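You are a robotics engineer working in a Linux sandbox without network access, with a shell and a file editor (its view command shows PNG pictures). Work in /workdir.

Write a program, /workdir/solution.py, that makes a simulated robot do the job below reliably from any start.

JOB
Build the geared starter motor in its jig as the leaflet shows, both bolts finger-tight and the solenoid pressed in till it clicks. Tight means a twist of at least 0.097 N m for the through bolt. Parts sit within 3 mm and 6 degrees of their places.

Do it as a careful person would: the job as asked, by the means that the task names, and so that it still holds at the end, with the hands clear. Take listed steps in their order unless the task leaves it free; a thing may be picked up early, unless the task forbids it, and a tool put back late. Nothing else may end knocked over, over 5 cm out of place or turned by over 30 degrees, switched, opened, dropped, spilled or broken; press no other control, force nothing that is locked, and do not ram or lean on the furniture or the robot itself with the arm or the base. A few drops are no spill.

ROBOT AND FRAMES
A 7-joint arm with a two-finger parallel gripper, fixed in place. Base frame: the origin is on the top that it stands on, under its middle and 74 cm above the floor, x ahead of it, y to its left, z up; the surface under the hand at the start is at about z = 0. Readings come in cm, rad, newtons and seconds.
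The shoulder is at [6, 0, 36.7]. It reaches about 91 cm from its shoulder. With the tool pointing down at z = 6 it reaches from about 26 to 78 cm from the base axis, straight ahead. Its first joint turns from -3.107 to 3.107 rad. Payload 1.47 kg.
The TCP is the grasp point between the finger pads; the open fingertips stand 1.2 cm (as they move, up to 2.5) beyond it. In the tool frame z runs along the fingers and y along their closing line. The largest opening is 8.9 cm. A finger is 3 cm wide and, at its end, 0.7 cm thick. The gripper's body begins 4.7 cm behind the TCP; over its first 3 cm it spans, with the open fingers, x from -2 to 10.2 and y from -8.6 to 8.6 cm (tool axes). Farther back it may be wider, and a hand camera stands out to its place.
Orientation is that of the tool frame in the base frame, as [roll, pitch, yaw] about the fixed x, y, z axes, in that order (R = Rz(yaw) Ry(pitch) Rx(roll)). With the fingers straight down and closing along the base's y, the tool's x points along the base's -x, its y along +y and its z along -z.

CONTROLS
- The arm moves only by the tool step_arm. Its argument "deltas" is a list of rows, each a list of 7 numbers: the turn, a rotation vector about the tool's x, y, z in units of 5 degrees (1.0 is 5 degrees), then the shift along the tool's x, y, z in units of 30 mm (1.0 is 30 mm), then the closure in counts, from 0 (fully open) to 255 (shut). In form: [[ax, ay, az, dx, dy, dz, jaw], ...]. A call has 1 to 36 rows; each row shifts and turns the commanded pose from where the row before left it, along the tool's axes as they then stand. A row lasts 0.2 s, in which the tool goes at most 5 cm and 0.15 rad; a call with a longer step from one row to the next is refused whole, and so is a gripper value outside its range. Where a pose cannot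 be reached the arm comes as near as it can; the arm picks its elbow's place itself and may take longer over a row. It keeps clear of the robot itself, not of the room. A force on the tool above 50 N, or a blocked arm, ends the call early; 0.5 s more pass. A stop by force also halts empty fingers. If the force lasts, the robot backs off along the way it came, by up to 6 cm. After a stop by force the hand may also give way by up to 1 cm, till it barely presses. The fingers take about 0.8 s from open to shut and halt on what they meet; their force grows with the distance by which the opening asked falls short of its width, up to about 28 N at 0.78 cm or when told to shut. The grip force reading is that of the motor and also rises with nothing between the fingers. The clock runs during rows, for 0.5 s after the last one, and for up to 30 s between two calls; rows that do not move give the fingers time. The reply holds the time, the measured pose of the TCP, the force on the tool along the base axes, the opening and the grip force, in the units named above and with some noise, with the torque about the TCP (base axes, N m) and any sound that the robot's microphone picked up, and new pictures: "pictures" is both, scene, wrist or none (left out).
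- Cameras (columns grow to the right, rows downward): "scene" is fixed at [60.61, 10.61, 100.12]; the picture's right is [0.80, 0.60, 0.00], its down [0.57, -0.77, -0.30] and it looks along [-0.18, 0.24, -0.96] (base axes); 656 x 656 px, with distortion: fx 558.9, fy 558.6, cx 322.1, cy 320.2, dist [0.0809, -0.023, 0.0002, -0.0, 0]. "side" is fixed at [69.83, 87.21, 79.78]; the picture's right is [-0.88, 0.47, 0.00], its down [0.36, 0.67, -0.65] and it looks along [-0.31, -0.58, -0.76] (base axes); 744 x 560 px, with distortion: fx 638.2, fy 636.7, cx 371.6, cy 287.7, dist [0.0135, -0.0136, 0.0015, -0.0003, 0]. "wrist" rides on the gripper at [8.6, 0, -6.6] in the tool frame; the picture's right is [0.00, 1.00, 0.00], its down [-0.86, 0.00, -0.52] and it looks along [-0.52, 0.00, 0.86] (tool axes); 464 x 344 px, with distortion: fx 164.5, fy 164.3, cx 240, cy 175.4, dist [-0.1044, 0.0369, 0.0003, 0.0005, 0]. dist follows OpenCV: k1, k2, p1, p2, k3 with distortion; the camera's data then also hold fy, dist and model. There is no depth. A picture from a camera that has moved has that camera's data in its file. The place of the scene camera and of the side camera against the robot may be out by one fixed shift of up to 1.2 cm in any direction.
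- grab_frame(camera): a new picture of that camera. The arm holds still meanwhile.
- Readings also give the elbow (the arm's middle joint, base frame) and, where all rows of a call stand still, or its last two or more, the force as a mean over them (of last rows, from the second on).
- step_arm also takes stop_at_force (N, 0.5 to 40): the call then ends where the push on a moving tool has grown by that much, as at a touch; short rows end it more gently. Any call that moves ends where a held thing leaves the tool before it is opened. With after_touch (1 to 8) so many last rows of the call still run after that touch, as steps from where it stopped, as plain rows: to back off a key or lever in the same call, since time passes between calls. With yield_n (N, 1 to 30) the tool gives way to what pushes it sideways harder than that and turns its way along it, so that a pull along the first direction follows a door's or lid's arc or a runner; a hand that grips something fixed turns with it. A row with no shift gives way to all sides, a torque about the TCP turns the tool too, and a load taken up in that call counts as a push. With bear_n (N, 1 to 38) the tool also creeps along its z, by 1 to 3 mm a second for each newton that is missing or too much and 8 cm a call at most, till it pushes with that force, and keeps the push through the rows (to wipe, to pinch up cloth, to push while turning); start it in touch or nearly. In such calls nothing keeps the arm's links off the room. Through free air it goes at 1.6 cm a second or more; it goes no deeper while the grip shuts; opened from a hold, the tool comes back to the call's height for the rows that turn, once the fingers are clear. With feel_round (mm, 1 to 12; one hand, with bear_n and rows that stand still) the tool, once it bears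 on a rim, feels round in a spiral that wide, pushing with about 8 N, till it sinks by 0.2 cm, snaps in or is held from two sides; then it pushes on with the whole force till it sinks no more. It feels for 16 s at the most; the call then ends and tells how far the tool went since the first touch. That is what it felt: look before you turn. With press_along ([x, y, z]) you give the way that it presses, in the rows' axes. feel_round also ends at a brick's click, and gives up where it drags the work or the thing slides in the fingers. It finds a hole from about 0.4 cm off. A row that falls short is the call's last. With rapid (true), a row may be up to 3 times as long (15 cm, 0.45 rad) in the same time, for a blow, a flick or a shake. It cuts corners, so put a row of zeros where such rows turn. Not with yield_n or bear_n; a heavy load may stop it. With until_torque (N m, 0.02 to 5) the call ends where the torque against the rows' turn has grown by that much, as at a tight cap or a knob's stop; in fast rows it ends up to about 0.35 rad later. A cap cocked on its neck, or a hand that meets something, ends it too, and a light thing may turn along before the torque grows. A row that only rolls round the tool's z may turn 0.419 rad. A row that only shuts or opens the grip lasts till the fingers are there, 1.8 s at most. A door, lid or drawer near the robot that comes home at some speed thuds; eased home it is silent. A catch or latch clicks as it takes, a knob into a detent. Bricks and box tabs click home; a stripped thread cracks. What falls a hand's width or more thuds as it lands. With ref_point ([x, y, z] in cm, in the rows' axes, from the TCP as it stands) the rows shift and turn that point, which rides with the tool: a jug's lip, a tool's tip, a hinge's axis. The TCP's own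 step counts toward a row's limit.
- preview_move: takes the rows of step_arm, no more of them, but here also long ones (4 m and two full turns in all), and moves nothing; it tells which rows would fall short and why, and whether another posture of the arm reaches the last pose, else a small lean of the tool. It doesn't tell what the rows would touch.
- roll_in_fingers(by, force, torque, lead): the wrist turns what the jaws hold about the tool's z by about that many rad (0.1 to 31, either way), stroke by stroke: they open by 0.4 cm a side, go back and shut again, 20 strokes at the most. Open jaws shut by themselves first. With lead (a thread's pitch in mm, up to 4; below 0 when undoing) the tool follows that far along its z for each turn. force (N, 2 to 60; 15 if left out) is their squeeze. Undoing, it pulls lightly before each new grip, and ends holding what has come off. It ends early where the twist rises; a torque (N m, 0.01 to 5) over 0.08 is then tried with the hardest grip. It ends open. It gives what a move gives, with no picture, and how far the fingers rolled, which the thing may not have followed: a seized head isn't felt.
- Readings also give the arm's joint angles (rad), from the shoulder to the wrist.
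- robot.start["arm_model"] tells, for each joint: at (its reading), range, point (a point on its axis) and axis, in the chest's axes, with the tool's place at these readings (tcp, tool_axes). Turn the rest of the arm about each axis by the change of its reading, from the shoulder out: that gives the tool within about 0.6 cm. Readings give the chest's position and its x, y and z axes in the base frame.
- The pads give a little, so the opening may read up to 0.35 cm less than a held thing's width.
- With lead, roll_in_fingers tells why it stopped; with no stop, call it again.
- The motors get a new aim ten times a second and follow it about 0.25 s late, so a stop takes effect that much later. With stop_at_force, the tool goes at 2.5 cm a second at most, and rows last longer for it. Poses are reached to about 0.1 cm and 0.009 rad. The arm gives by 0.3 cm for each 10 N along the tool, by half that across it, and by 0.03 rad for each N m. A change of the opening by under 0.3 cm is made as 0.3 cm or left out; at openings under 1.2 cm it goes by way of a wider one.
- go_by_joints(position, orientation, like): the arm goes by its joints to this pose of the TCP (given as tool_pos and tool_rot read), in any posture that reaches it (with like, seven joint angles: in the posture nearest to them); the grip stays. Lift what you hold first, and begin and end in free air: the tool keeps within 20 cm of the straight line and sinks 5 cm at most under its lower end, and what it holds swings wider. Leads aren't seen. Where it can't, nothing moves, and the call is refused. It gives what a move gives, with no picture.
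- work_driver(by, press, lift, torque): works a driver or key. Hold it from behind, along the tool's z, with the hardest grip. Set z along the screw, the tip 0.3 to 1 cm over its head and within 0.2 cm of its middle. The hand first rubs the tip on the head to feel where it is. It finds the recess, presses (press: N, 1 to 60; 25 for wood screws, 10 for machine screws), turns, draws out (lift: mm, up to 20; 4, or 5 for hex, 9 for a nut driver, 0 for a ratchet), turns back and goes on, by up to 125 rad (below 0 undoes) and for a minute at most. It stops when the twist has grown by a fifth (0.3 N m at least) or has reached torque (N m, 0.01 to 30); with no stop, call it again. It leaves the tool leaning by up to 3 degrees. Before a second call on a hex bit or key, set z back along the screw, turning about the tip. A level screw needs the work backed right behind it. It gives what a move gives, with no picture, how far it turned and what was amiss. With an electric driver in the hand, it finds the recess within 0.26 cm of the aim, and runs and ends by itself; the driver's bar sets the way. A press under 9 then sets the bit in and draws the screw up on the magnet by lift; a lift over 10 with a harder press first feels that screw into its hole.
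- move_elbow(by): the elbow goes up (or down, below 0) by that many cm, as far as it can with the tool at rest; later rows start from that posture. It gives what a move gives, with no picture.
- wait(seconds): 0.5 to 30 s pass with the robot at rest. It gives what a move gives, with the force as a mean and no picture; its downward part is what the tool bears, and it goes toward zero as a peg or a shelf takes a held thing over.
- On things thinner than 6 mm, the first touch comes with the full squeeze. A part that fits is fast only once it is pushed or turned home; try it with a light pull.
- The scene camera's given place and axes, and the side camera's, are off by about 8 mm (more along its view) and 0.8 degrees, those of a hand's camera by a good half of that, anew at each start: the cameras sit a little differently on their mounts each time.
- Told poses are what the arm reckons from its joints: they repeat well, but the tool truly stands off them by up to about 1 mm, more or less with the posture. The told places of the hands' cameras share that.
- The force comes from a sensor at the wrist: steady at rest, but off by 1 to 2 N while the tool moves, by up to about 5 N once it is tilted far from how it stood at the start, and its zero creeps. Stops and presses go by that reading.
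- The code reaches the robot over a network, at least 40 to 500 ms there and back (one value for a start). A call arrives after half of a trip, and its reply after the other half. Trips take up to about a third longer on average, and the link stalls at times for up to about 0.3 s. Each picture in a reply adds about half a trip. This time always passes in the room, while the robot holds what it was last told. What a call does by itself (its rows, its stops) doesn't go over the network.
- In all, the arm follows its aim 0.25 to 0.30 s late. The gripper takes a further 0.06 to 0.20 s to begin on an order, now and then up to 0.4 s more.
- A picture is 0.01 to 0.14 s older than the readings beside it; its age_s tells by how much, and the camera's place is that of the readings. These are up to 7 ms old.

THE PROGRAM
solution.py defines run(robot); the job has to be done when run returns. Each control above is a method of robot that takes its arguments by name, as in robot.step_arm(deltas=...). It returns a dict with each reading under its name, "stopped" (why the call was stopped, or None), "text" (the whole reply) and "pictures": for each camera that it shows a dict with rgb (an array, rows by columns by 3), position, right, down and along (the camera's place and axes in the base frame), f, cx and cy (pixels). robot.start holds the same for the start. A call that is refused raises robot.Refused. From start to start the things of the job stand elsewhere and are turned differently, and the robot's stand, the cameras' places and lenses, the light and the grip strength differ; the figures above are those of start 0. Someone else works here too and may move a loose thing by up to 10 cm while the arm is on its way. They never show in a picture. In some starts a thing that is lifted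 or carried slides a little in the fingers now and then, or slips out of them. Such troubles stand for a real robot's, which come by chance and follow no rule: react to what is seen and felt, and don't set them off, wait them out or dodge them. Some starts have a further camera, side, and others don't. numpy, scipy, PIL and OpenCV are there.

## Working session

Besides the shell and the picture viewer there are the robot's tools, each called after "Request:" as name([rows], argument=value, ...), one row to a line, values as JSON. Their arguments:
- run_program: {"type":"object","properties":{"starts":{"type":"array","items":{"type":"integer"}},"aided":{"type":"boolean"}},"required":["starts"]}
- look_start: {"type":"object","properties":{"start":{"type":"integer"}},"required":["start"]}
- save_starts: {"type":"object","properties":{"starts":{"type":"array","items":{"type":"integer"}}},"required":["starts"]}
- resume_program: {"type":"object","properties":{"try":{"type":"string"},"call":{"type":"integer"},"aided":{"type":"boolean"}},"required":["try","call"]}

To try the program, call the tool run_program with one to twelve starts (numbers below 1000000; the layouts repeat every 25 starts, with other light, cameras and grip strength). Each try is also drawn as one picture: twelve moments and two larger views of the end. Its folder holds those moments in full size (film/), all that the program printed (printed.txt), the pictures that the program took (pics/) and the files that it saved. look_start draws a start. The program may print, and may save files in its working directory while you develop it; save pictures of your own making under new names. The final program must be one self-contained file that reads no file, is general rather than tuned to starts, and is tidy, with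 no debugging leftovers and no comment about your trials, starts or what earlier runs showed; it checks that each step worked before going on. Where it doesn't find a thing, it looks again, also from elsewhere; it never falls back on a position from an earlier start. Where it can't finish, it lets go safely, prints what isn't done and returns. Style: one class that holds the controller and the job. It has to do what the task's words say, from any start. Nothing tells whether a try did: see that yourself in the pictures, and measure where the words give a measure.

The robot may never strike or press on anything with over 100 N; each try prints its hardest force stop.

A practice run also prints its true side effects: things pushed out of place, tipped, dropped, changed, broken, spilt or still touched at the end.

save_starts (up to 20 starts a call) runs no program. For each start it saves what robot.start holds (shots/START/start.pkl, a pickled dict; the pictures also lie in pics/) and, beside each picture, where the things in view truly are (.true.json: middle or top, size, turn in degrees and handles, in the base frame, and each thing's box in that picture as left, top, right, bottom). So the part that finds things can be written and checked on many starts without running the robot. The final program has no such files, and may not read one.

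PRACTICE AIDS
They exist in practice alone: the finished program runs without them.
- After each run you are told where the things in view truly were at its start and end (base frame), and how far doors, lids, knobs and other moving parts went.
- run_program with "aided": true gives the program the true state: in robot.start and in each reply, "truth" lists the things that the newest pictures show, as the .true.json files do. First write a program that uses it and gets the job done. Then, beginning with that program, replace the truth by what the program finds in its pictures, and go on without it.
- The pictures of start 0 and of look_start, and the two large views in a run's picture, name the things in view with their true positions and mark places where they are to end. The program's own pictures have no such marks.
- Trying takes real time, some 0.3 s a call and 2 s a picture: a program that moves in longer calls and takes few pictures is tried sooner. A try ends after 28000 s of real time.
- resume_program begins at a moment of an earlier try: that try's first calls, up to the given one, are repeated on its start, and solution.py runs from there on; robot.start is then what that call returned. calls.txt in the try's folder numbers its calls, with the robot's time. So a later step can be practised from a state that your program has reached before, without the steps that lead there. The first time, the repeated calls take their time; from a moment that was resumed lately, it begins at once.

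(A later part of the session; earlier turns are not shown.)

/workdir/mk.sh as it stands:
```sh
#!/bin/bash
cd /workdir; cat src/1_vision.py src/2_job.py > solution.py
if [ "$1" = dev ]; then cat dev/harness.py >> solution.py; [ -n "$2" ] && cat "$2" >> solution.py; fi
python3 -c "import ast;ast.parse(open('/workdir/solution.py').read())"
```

```bash
cd /workdir && ./mk.sh && python -m py_compile solution.py && wc solution.py && awk 'length>108' solution.py | wc -l && (python -m pyflakes solution.py 2>&1 | head)
```

```text
  2050  12352 100989 solution.py
0
python3.13: No module named pyflakes
```

```bash
cd /workdir && sed -n 1,420p solution.py
```

```text
"""Builds the geared starter motor in its jig, in the order of the leaflet.

Each thing is modelled as a few coloured prisms. The same models serve to find it in a
picture, to fit its pose to the picture's edges and to keep the hand clear of it.
Lengths are in cm, angles in rad, poses are 4 x 4 matrices in the base frame.
"""
import itertools
import re
from collections import Counter, namedtuple
from contextlib import suppress
from functools import lru_cache

import cv2
import numpy as np
from scipy.spatial.transform import Rotation

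# ------------------------------------------------------------------------------ poses

UP = np.array([0.0, 0.0, 1.0])


def wrap(angle, period=2 * np.pi):
    return (angle + period / 2) % period - period / 2


def shift(x=0.0, y=0.0, z=0.0):
    pose = np.eye(4)
    pose[:3, 3] = x, y, z
    return pose


def turn(x=0.0, y=0.0, z=0.0):
    pose = np.eye(4)
    pose[:3, :3] = Rotation.from_rotvec([x, y, z]).as_matrix()
    return pose


def turn_about(point, vector):
    return shift(*point) @ turn(*vector) @ shift(*-np.asarray(point))


def inverse(pose):
    return np.linalg.inv(pose)


def apply(pose, points):
    return np.asarray(points, float) @ pose[:3, :3].T + pose[:3, 3]


def unit(vectors):
    return vectors / np.maximum(np.linalg.norm(vectors, axis=-1, keepdims=True), 1e-9)


def heading(angles):
    return np.stack([np.cos(angles), np.sin(angles), np.zeros_like(angles)], -1)


def swing(a, b):
    """The shortest rotation vector that takes direction a to direction b."""
    axis = np.cross(a, b)
    return unit(axis) * np.arctan2(np.linalg.norm(axis), np.dot(a, b))


def spin_of(pose):
    return Rotation.from_matrix(pose[:3, :3]).as_rotvec()


def between(a, b, share):
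    return shift(*share * (b[:3, 3] - a[:3, 3])) @ a @ turn(*share * spin_of(inverse(a) @ b))


def yaw_of(pose):
    return np.arctan2(pose[1, 0], pose[0, 0])


def tilt_of(pose):
    return np.arccos(np.clip(pose[2, 2], -1, 1))


def apart(a, b):
    """The level distance between two poses."""
    return np.linalg.norm(a[:2, 3] - b[:2, 3])


# ----------------------------------------------------------------------------- models

LIGHT, GREY, STEEL, DARK, BLACK, BRASS, OCHRE, GOLD, COPPER, RUST, BLUE, WOOD = range(12)
BRIGHTNESS = np.array([200, 105, 105, 42, 15, 200, 105, 120, 115, 65, 85, 110])
WALL_COLOUR = {LIGHT: GREY, GREY: GREY, STEEL: DARK, DARK: BLACK, BLACK: BLACK, BRASS: OCHRE,
               OCHRE: OCHRE, GOLD: GOLD, COPPER: RUST, BLUE: DARK}
FACETS = heading(np.arange(24) * np.pi / 12)

Prism = namedtuple('Prism', 'circles low high top wall holes planes reach centre radius')
Model = namedtuple('Model', 'prisms points tangents')
Thing = namedtuple('Thing', 'model pose')


def prism(circles, low, high, colour, holes=(), wall=None):
    """The convex hull of circles (x, y, r), counterclockwise, between two heights.

    Holes are (x, y, r, depth of the chamfer)."""
    circles = np.array(circles, float)
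    sides = np.vstack([FACETS, heading(hull_angles(circles))])
    reach = (sides[:, :2] @ circles[:, :2].T + circles[:, 2]).max(1)
    middle = circles[:, :2].mean(0)
    across = (np.linalg.norm(circles[:, :2] - middle, axis=1) + circles[:, 2]).max()
    return Prism(circles, low, high, colour, WALL_COLOUR[colour] if wall is None else wall,
                 holes, np.vstack([UP, -UP, sides]), np.r_[high, -low, reach],
                 np.r_[middle, (low + high) / 2], np.hypot(across, (high - low) / 2))


def disc(radius, low, high, colour, bore=0.0, chamfer=0.0, at=(0, 0), wall=None):
    holes = [(*at, bore, chamfer)] if bore else ()
    return prism([(*at, radius)], low, high, colour, holes, wall)


def box(x0, x1, y0, y1, low, high, colour, holes=()):
    return prism([(x0, y0, 0), (x1, y0, 0), (x1, y1, 0), (x0, y1, 0)], low, high, colour, holes)


def hull_angles(circles):
    """Directions of the outward normals of the straight sides of a hull of circles."""
    if len(circles) == 1:
        return np.zeros(0)
    step = np.roll(circles, -1, 0) - circles
    return np.arctan2(step[:, 1], step[:, 0]) - np.arccos(-step[:, 2] / np.hypot(*step[:, :2].T))


def outline(circles, height):
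    """Rows of (point, tangent) round a hull of circles."""
    def fractions(length):
        count = int(np.ceil(min(length / 0.12, 8 * np.sqrt(length))))
        return (np.arange(count) + 0.5) / max(count, 1)

    def row(circle, angle):
        x, y, r = circle
        c, s = np.cos(angle), np.sin(angle)
        return x + r * c, y + r * s, height, -s, c, 0

    circles = np.asarray(circles, float)
    if len(circles) == 1:
        return [row(circles[0], 2 * np.pi * f) for f in fractions(2 * np.pi * circles[0, 2])]
    rows, angles = [], hull_angles(circles)
    for i, (a, b) in enumerate(zip(circles, np.roll(circles, -1, 0))):
        arc = (angles[i] - angles[i - 1]) % (2 * np.pi)
        rows += [row(a, angles[i - 1] + arc * f) for f in fractions(arc * a[2] / 2)]
        rows += [row(a + (b - a) * f, angles[i]) for f in fractions(np.hypot(*(b - a)[:2]) / 2)]
    return rows


def model(*prisms):
    rows = []
    for p in prisms:
        rows += outline(p.circles, p.high) + outline(p.circles, p.low)
        for x, y, r, chamfer in p.holes:
            rows += outline([(x, y, r)], p.high - chamfer) + outline([(x, y, r)], p.low + chamfer)
    rows = np.array(rows)
    return Model(prisms, rows[:, :3], rows[:, 3:])


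def height_of(shape):
    return shape.points[:, 2].max()


def middle_of(thing):
    return apply(thing.pose, height_of(thing.model) / 2 * UP)


PINS = 1.35 * heading(np.radians([90, 210, 330]))
BOLT_SPAN = 4.0
SOCKET_Y = -5.6
DECK = 6.0

JIG = model(
    prism([(BOLT_SPAN, 0, 1.0), (0, 0, 3.5), (-BOLT_SPAN, 0, 1.0), (0, SOCKET_Y, 2.3)],
          4.4, DECK, LIGHT,
          [(0, 0, 1.485, 0.23), (0, SOCKET_Y, 0.94, 0.24),
           (BOLT_SPAN, 0, 0.335, 0.25), (-BOLT_SPAN, 0, 0.335, 0.25)]),
    box(-7.82, 7.82, -11.0, 7.45, 0, 0.6, BLUE),
    *[disc(0.8, 0.6, 0.85, LIGHT, at=(x, y), wall=LIGHT)
      for x in (-6.8, 6.8) for y in (-9.97, 6.42)])
SHAFT = model(
    disc(0.5, 0, 1.0, LIGHT), disc(1.2, 1.0, 2.4, GREY), disc(1.44, 2.4, 5.2, STEEL),
    disc(2.18, 5.2, 5.97, STEEL),
    *[disc(0.24, 5.97, 6.95, LIGHT, at=pin[:2], wall=DARK) for pin in PINS])
PLANET = model(disc(0.82, 0, 1.0, BRASS, 0.27, 0.02))
RING = model(disc(2.7, 0, 2.35, LIGHT, 2.22))
SHIELD = model(disc(2.2, 0, 0.16, LIGHT, 0.53, 0.06), disc(2.7, 0.16, 0.4, LIGHT, 0.53),
               disc(1.16, 0.4, 1.4, LIGHT, 0.53, 0.2))
ARMATURE = model(
    disc(0.47, 0, 2.4, LIGHT), disc(1.6, 2.4, 2.9, COPPER), disc(2.0, 2.9, 6.3, GREY),
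    disc(1.7, 6.3, 6.8, COPPER), disc(1.1, 6.8, 8.5, COPPER), disc(0.4, 8.5, 9.72, LIGHT))
CASING = model(
    disc(3.1, 0, 6.78, DARK, 2.75), disc(3.1, 6.78, 7.41, LIGHT, 2.75, wall=LIGHT),
    disc(3.1, 7.41, 8.2, DARK, 2.75), disc(2.76, 4.0, 7.62, DARK, 2.09))
BRUSH_PLATE = model(
    disc(3.08, 0, 0.3, COPPER, 1.16),
    box(1.4, 2.4, -0.6, 0.6, 0.3, 1.3, BRASS), box(-2.4, -1.4, -0.6, 0.6, 0.3, 1.3, BRASS),
    box(-0.6, 0.6, 1.4, 2.4, 0.3, 1.3, BRASS), box(-0.6, 0.6, -2.4, -1.4, 0.3, 1.3, BRASS))
COVER = model(
    disc(3.1, 0, 1.5, LIGHT, 2.75),
    prism([(BOLT_SPAN, 0, 0.9), (0, 0, 3.1), (-BOLT_SPAN, 0, 0.9), (0, 0, 3.1)], 1.5, 2.1, LIGHT,
          [(BOLT_SPAN, 0, 0.35, 0.13), (-BOLT_SPAN, 0, 0.35, 0.13), (0, 0, 0.44, 0.06)]),
    disc(1.17, 2.1, 3.2, LIGHT))
BOLT = model(
    disc(0.3, 0, 11.45, GOLD), disc(0.75, 11.45, 11.6, BRASS),
    prism(0.68 * heading(np.arange(6) * np.pi / 3), 11.6, 12.6, BRASS))
BOLT_HEAD = model(*BOLT.prisms[1:])
SOLENOID = model(
    disc(0.9, 0, 1.5, GREY), disc(2.0, 1.5, 5.45, BRASS), disc(1.9, 5.45, 6.4, DARK),
    *[disc(r, low, high, COPPER, at=(x, 0))
      for x in (-1, 1) for r, low, high in ((0.5, 6.4, 6.85), (0.28, 6.85, 7.58))])

# The racks and the deck's props are given in the jig's frame, the robot's stand in the base frame.
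RACKS = model(box(13.9, 20.1, -13.6, 8.6, 0, 5.6, OCHRE), box(24.9, 28.1, -6.1, 4.1, 0, 5.6, OCHRE),
              disc(2.4, 0.6, 4.2, GREY, 1.7), box(-3.0, 3.0, -4.3, -2.0, 0.6, 4.2, BLUE))
STAND = model(box(-13.5, 14.3, -13.5, 21.5, 5.0, 10.2, DARK), disc(12.0, 0, 5.0, DARK),
              disc(6.0, 10.2, 30.0, LIGHT, at=(6, 0)))
LEAFLET = model(box(-21, 21, 0.3, 29.7, -0.1, 0, LIGHT))
LEAFLET_SLOPE = np.radians(63)


def fingertip(opening):
    """How far the fingertips stand beyond the TCP; the fingers swing on 5.5 cm links."""
    return np.sqrt(5.5 ** 2 - (opening / 2 - 0.89) ** 2) - 3.0


def hand_prisms(opening):
    """The fingers, knuckles and palm in the tool frame."""
    tip, half = fingertip(opening), opening / 2
    prisms = [box(-2, 2, -5, 5, -7.7, -4.7, LIGHT)]
    for inner, outer, low, high in ((0, 0.75, 3.7, 0), (0.2, 2.2, 5.0, 3.7), (0.2, 4.1, 8.5, 5.0)):
        for side in (-1, 1):
            y0, y1 = sorted((side * (half + inner), side * (half + outer)))
            prisms.append(box(-1.55, 1.55, y0, y1, tip - low, tip - high, BLACK))
    return prisms


@lru_cache(64)
def hand_model(opening):
    """The hand with its camera and the wrist, and points on their outside, in the tool frame."""
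    prisms = hand_prisms(opening) + [
        box(-3.8, 3.8, -5.2, 5.2, -15, -7.7, LIGHT), disc(4.8, -29, -15, LIGHT),
        box(3.8, 11.0, -2.2, 2.2, -12, -5.6, BLACK), box(-6.3, -2, -2.3, 2.3, -13, -7.7, BLACK)]
    points = []
    for p in prisms:
        stride, rise = (1, 0.7) if p.high > 0 else (3, 2.5)
        for height in np.linspace(p.low, p.high, 2 + int((p.high - p.low) / rise)):
            points += [row[:3] for row in outline(p.circles, height)[::stride]]
            points += [(x, y, height) for x, y, _ in p.circles]
    return Model(prisms, np.array(points), None)


def clearance(points, things, limit=3.0):
    """The least distance from the points to the things, up to a limit; negative inside."""
    least = limit
    for shape, pose in things:
        local = apply(inverse(pose), points)
        for p in shape.prisms:
            near = local[np.linalg.norm(local - p.centre, axis=1) < p.radius + limit]
            if len(near):
                least = min(least, (near @ p.planes.T - p.reach).max(1).min())
    return least


def points_of(things, stride=1):
    return np.vstack([apply(pose, shape.points[::stride]) for shape, pose in things])


def room_round(movers, things, limit):
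    """The least gap between what moves and the things or the bench, up to a limit."""
    points = points_of(movers)
    return min(clearance(points, things, limit), clearance(points_of(things, 3), movers, limit),
               max(10 * points[:, 2].min(), -1.0))


def cast(things, origin, rays, grow=0.0):
    """Distance and colour of what each unit ray meets first; inf and WOOD for none."""
    depth, colour = np.full(len(rays), np.inf), np.full(len(rays), WOOD)
    for shape, pose in things:
        eye, local = apply(inverse(pose), origin), rays @ pose[:3, :3]
        for p in shape.prisms:
            towards = p.centre - eye
            index = np.flatnonzero(towards @ towards - (local @ towards) ** 2
                                   < (p.radius + 2 * abs(grow)) ** 2)
            if not len(index):
                continue
            d = local[index]
            rate = d @ p.planes.T + 1e-12
            t = (p.reach + grow - p.planes @ eye) / rate
            entries = np.where(rate < 0, t, -np.inf)
            enter, leave = entries.max(1), np.where(rate > 0, t, np.inf).min(1)
            lit = (p.planes @ pose[2, :3])[entries.argmax(1)] > 0.6
            for x, y, r, _ in p.holes:
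                offset = eye[:2] - (x, y)
                inside = np.linalg.norm(offset + enter[:, None] * d[:, :2], axis=1) < r - grow
                a, b = (d[:, :2] ** 2).sum(1) + 1e-12, d[:, :2] @ offset
                root = np.sqrt(np.maximum(b * b - a * (offset @ offset - (r - grow) ** 2), 0))
                enter = np.where(inside, (root - b) / a, enter)
                lit &= ~inside
            hit = (enter < leave) & (enter > 0) & (enter < depth[index])
            depth[index[hit]] = enter[hit]
            colour[index[hit]] = np.where(lit[hit], p.top, p.wall)
    return depth, colour


# ----------------------------------------------------------------------------- vision

View = namedtuple('View', 'pose focal centre dist image maps hand')
Match = namedtuple('Match', 'points found normals polarity expected')
Fit = namedtuple('Fit', 'pose score')


def colour_maps(image):
    """For each model colour, how well each pixel agrees with it (0 to 1)."""
    def ramp(value, zero, one):
        return np.clip((value - zero) / (one - zero), 0, 1)

    red, green, blue = cv2.split(cv2.GaussianBlur(image, (0, 0), 0.6))
    a, b = np.log((red + 10) / (green + 10)), np.log((blue + 10) / (green + 10))
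    warmth, yellow = a - b, -a - b
    neutral = ramp(warmth, 0.30, 0.20) * ramp(warmth, -0.24, -0.14)
    black = ramp(np.maximum(red, blue), 70, 45)
    brass = ramp(yellow, 0.13, 0.26)
    copper = ramp(a, 0.33, 0.43) * ramp(yellow, 0.25, 0.1)
    maps = {LIGHT: neutral * ramp(green, 100, 145), GREY: neutral * ramp(green, 25, 55),
            STEEL: neutral * ramp(green, 35, 55) * ramp(green, 180, 150),
            DARK: np.maximum(black, neutral * ramp(green, 130, 90)), BLACK: black,
            BRASS: brass * ramp(green, 90, 130), OCHRE: brass, GOLD: ramp(yellow, 0.16, 0.48),
            COPPER: copper, RUST: copper, BLUE: ramp(warmth, -0.06, -0.16)}
    return [maps[colour].astype(np.float32) for colour in range(WOOD)]


def make_view(picture, mount=np.eye(4), hand=()):
    """A picture with its camera's pose, corrected by the error of the mount."""
    pose = shift(*picture['position'])
    axes = np.array([picture['right'], picture['down'], picture['along']]).T
    pose[:3, :3] = Rotation.from_matrix(axes).as_matrix()
    image = np.asarray(picture['rgb'], np.float32)
    return View(pose @ mount, np.array([picture['f'], picture.get('fy', picture['f'])]),
                np.array([picture['cx'], picture['cy']]), picture.get('dist', np.zeros(5)),
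                image, colour_maps(image), list(hand))


def project(view, points):
    local = (points - view.pose[:3, 3]) @ view.pose[:3, :3]
    depth = np.maximum(local[..., 2], 0.1)
    x, y = np.clip(local[..., 0] / depth, -1.9, 1.9), np.clip(local[..., 1] / depth, -1.9, 1.9)
    k1, k2, p1, p2, k3 = view.dist
    limit = 1.5 * np.sum((view.centre / view.focal) ** 2)
    r2 = np.minimum(x * x + y * y, limit)
    gain = 1 + r2 * (k1 + r2 * (k2 + r2 * k3))
    bent = np.stack([x * gain + 2 * p1 * x * y + p2 * (r2 + 2 * x * x),
                     y * gain + 2 * p2 * x * y + p1 * (r2 + 2 * y * y)], -1)
    return bent * view.focal + view.centre


def in_picture(view, pixels, margin=3):
    size = np.array(view.image.shape[1::-1])
    return ((pixels > margin) & (pixels < size - 1 - margin)).all(-1)


def sample(image, pixels, method=cv2.INTER_LINEAR):
    return cv2.remap(image, pixels.astype(np.float32), None, method,
                     borderMode=cv2.BORDER_REPLICATE)


def colour_scores(view, shape, poses, radius, others):
    """Slides a drawing of the model, in each of the poses, over a level square.

    Returns the scores by pose, row and column, and the step between the rows and the columns.
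    What the hand or other things hide counts as unknown."""
    eye, nothing = view.pose[:3, 3], (np.zeros((len(poses), 1, 1), np.float32), 1.0)
    middle = apply(poses[0], (shape.points.min(0) + shape.points.max(0)) / 2)
    size = np.ptp(shape.points, axis=0).max()
    cell = max(1.2 * np.linalg.norm(middle - eye) / view.focal[0], size / 50)
    halo = int(np.ceil(max(0.5, size / 20) / cell))
    rays = np.vstack([apply(pose, shape.points[::3]) for pose in poses]) - eye
    if rays[:, 2].max() > -1:
        return nothing
    shadow = eye + rays * ((middle[2] - eye[2]) / rays[:, 2:])
    half = int(np.abs(shadow - middle).max() / cell) + halo + 2
    steps = int(radius / cell)
    if half > 150:
        return nothing
    line = np.arange(-half - steps, half + steps + 1) * cell
    plane = middle + np.stack([*np.meshgrid(line, line), np.zeros((len(line),) * 2)], -1)
    pixels, rays = project(view, plane), unit(plane - eye)
    cover = cast([*others, *view.hand], eye, rays.reshape(-1, 3), 0.1)[0].reshape(plane.shape[:2])
    seen = in_picture(view, pixels, 0) & (cover > np.linalg.norm(plane - eye, axis=-1))
    if not seen.any():
        return nothing
    ground = [np.where(seen, sample(m, pixels), np.float32(0.35)) for m in view.maps]
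    inner = rays[steps:len(line) - steps, steps:len(line) - steps]
    scores = []
    for pose in poses:
        drawing = cast([Thing(shape, pose)], eye, inner.reshape(-1, 3))[1].reshape(inner.shape[:2])
        areas = np.bincount(drawing.ravel(), minlength=WOOD + 1)[:WOOD]
        weights = areas ** 0.7 * np.where(np.arange(WOOD) == GREY, 0.4, 1)
        weights /= max(weights.sum(), 1e-9)
        body = (drawing != WOOD).astype(np.float32)
        rim = cv2.dilate(body, np.ones((2 * halo + 1,) * 2)) - body
        score = np.zeros((2 * steps + 1,) * 2, np.float32)
        for colour in np.flatnonzero(areas):
            kernel = (drawing == colour) / areas[colour] - 0.6 * rim / max(rim.sum(), 1)
            score += weights[colour] * cv2.matchTemplate(ground[colour], kernel.astype(np.float32),
                                                         cv2.TM_CCORR)
        scores.append(score)
    return np.array(scores), cell


def colour_search(view, shape, poses, radius, others=(), count=1):
    """The best fits by colour, out of the poses and their level shifts."""
    scores, cell = colour_scores(view, shape, poses, radius, others)
    best, which = scores.max(0), scores.argmax(0)
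    steps, size = len(best) // 2, np.ptp(shape.points, axis=0).max()
    fits = []
    for _ in range(count):
        row, column = np.unravel_index(best.argmax(), best.shape)
        move = shift((column - steps) * cell, (row - steps) * cell)
```

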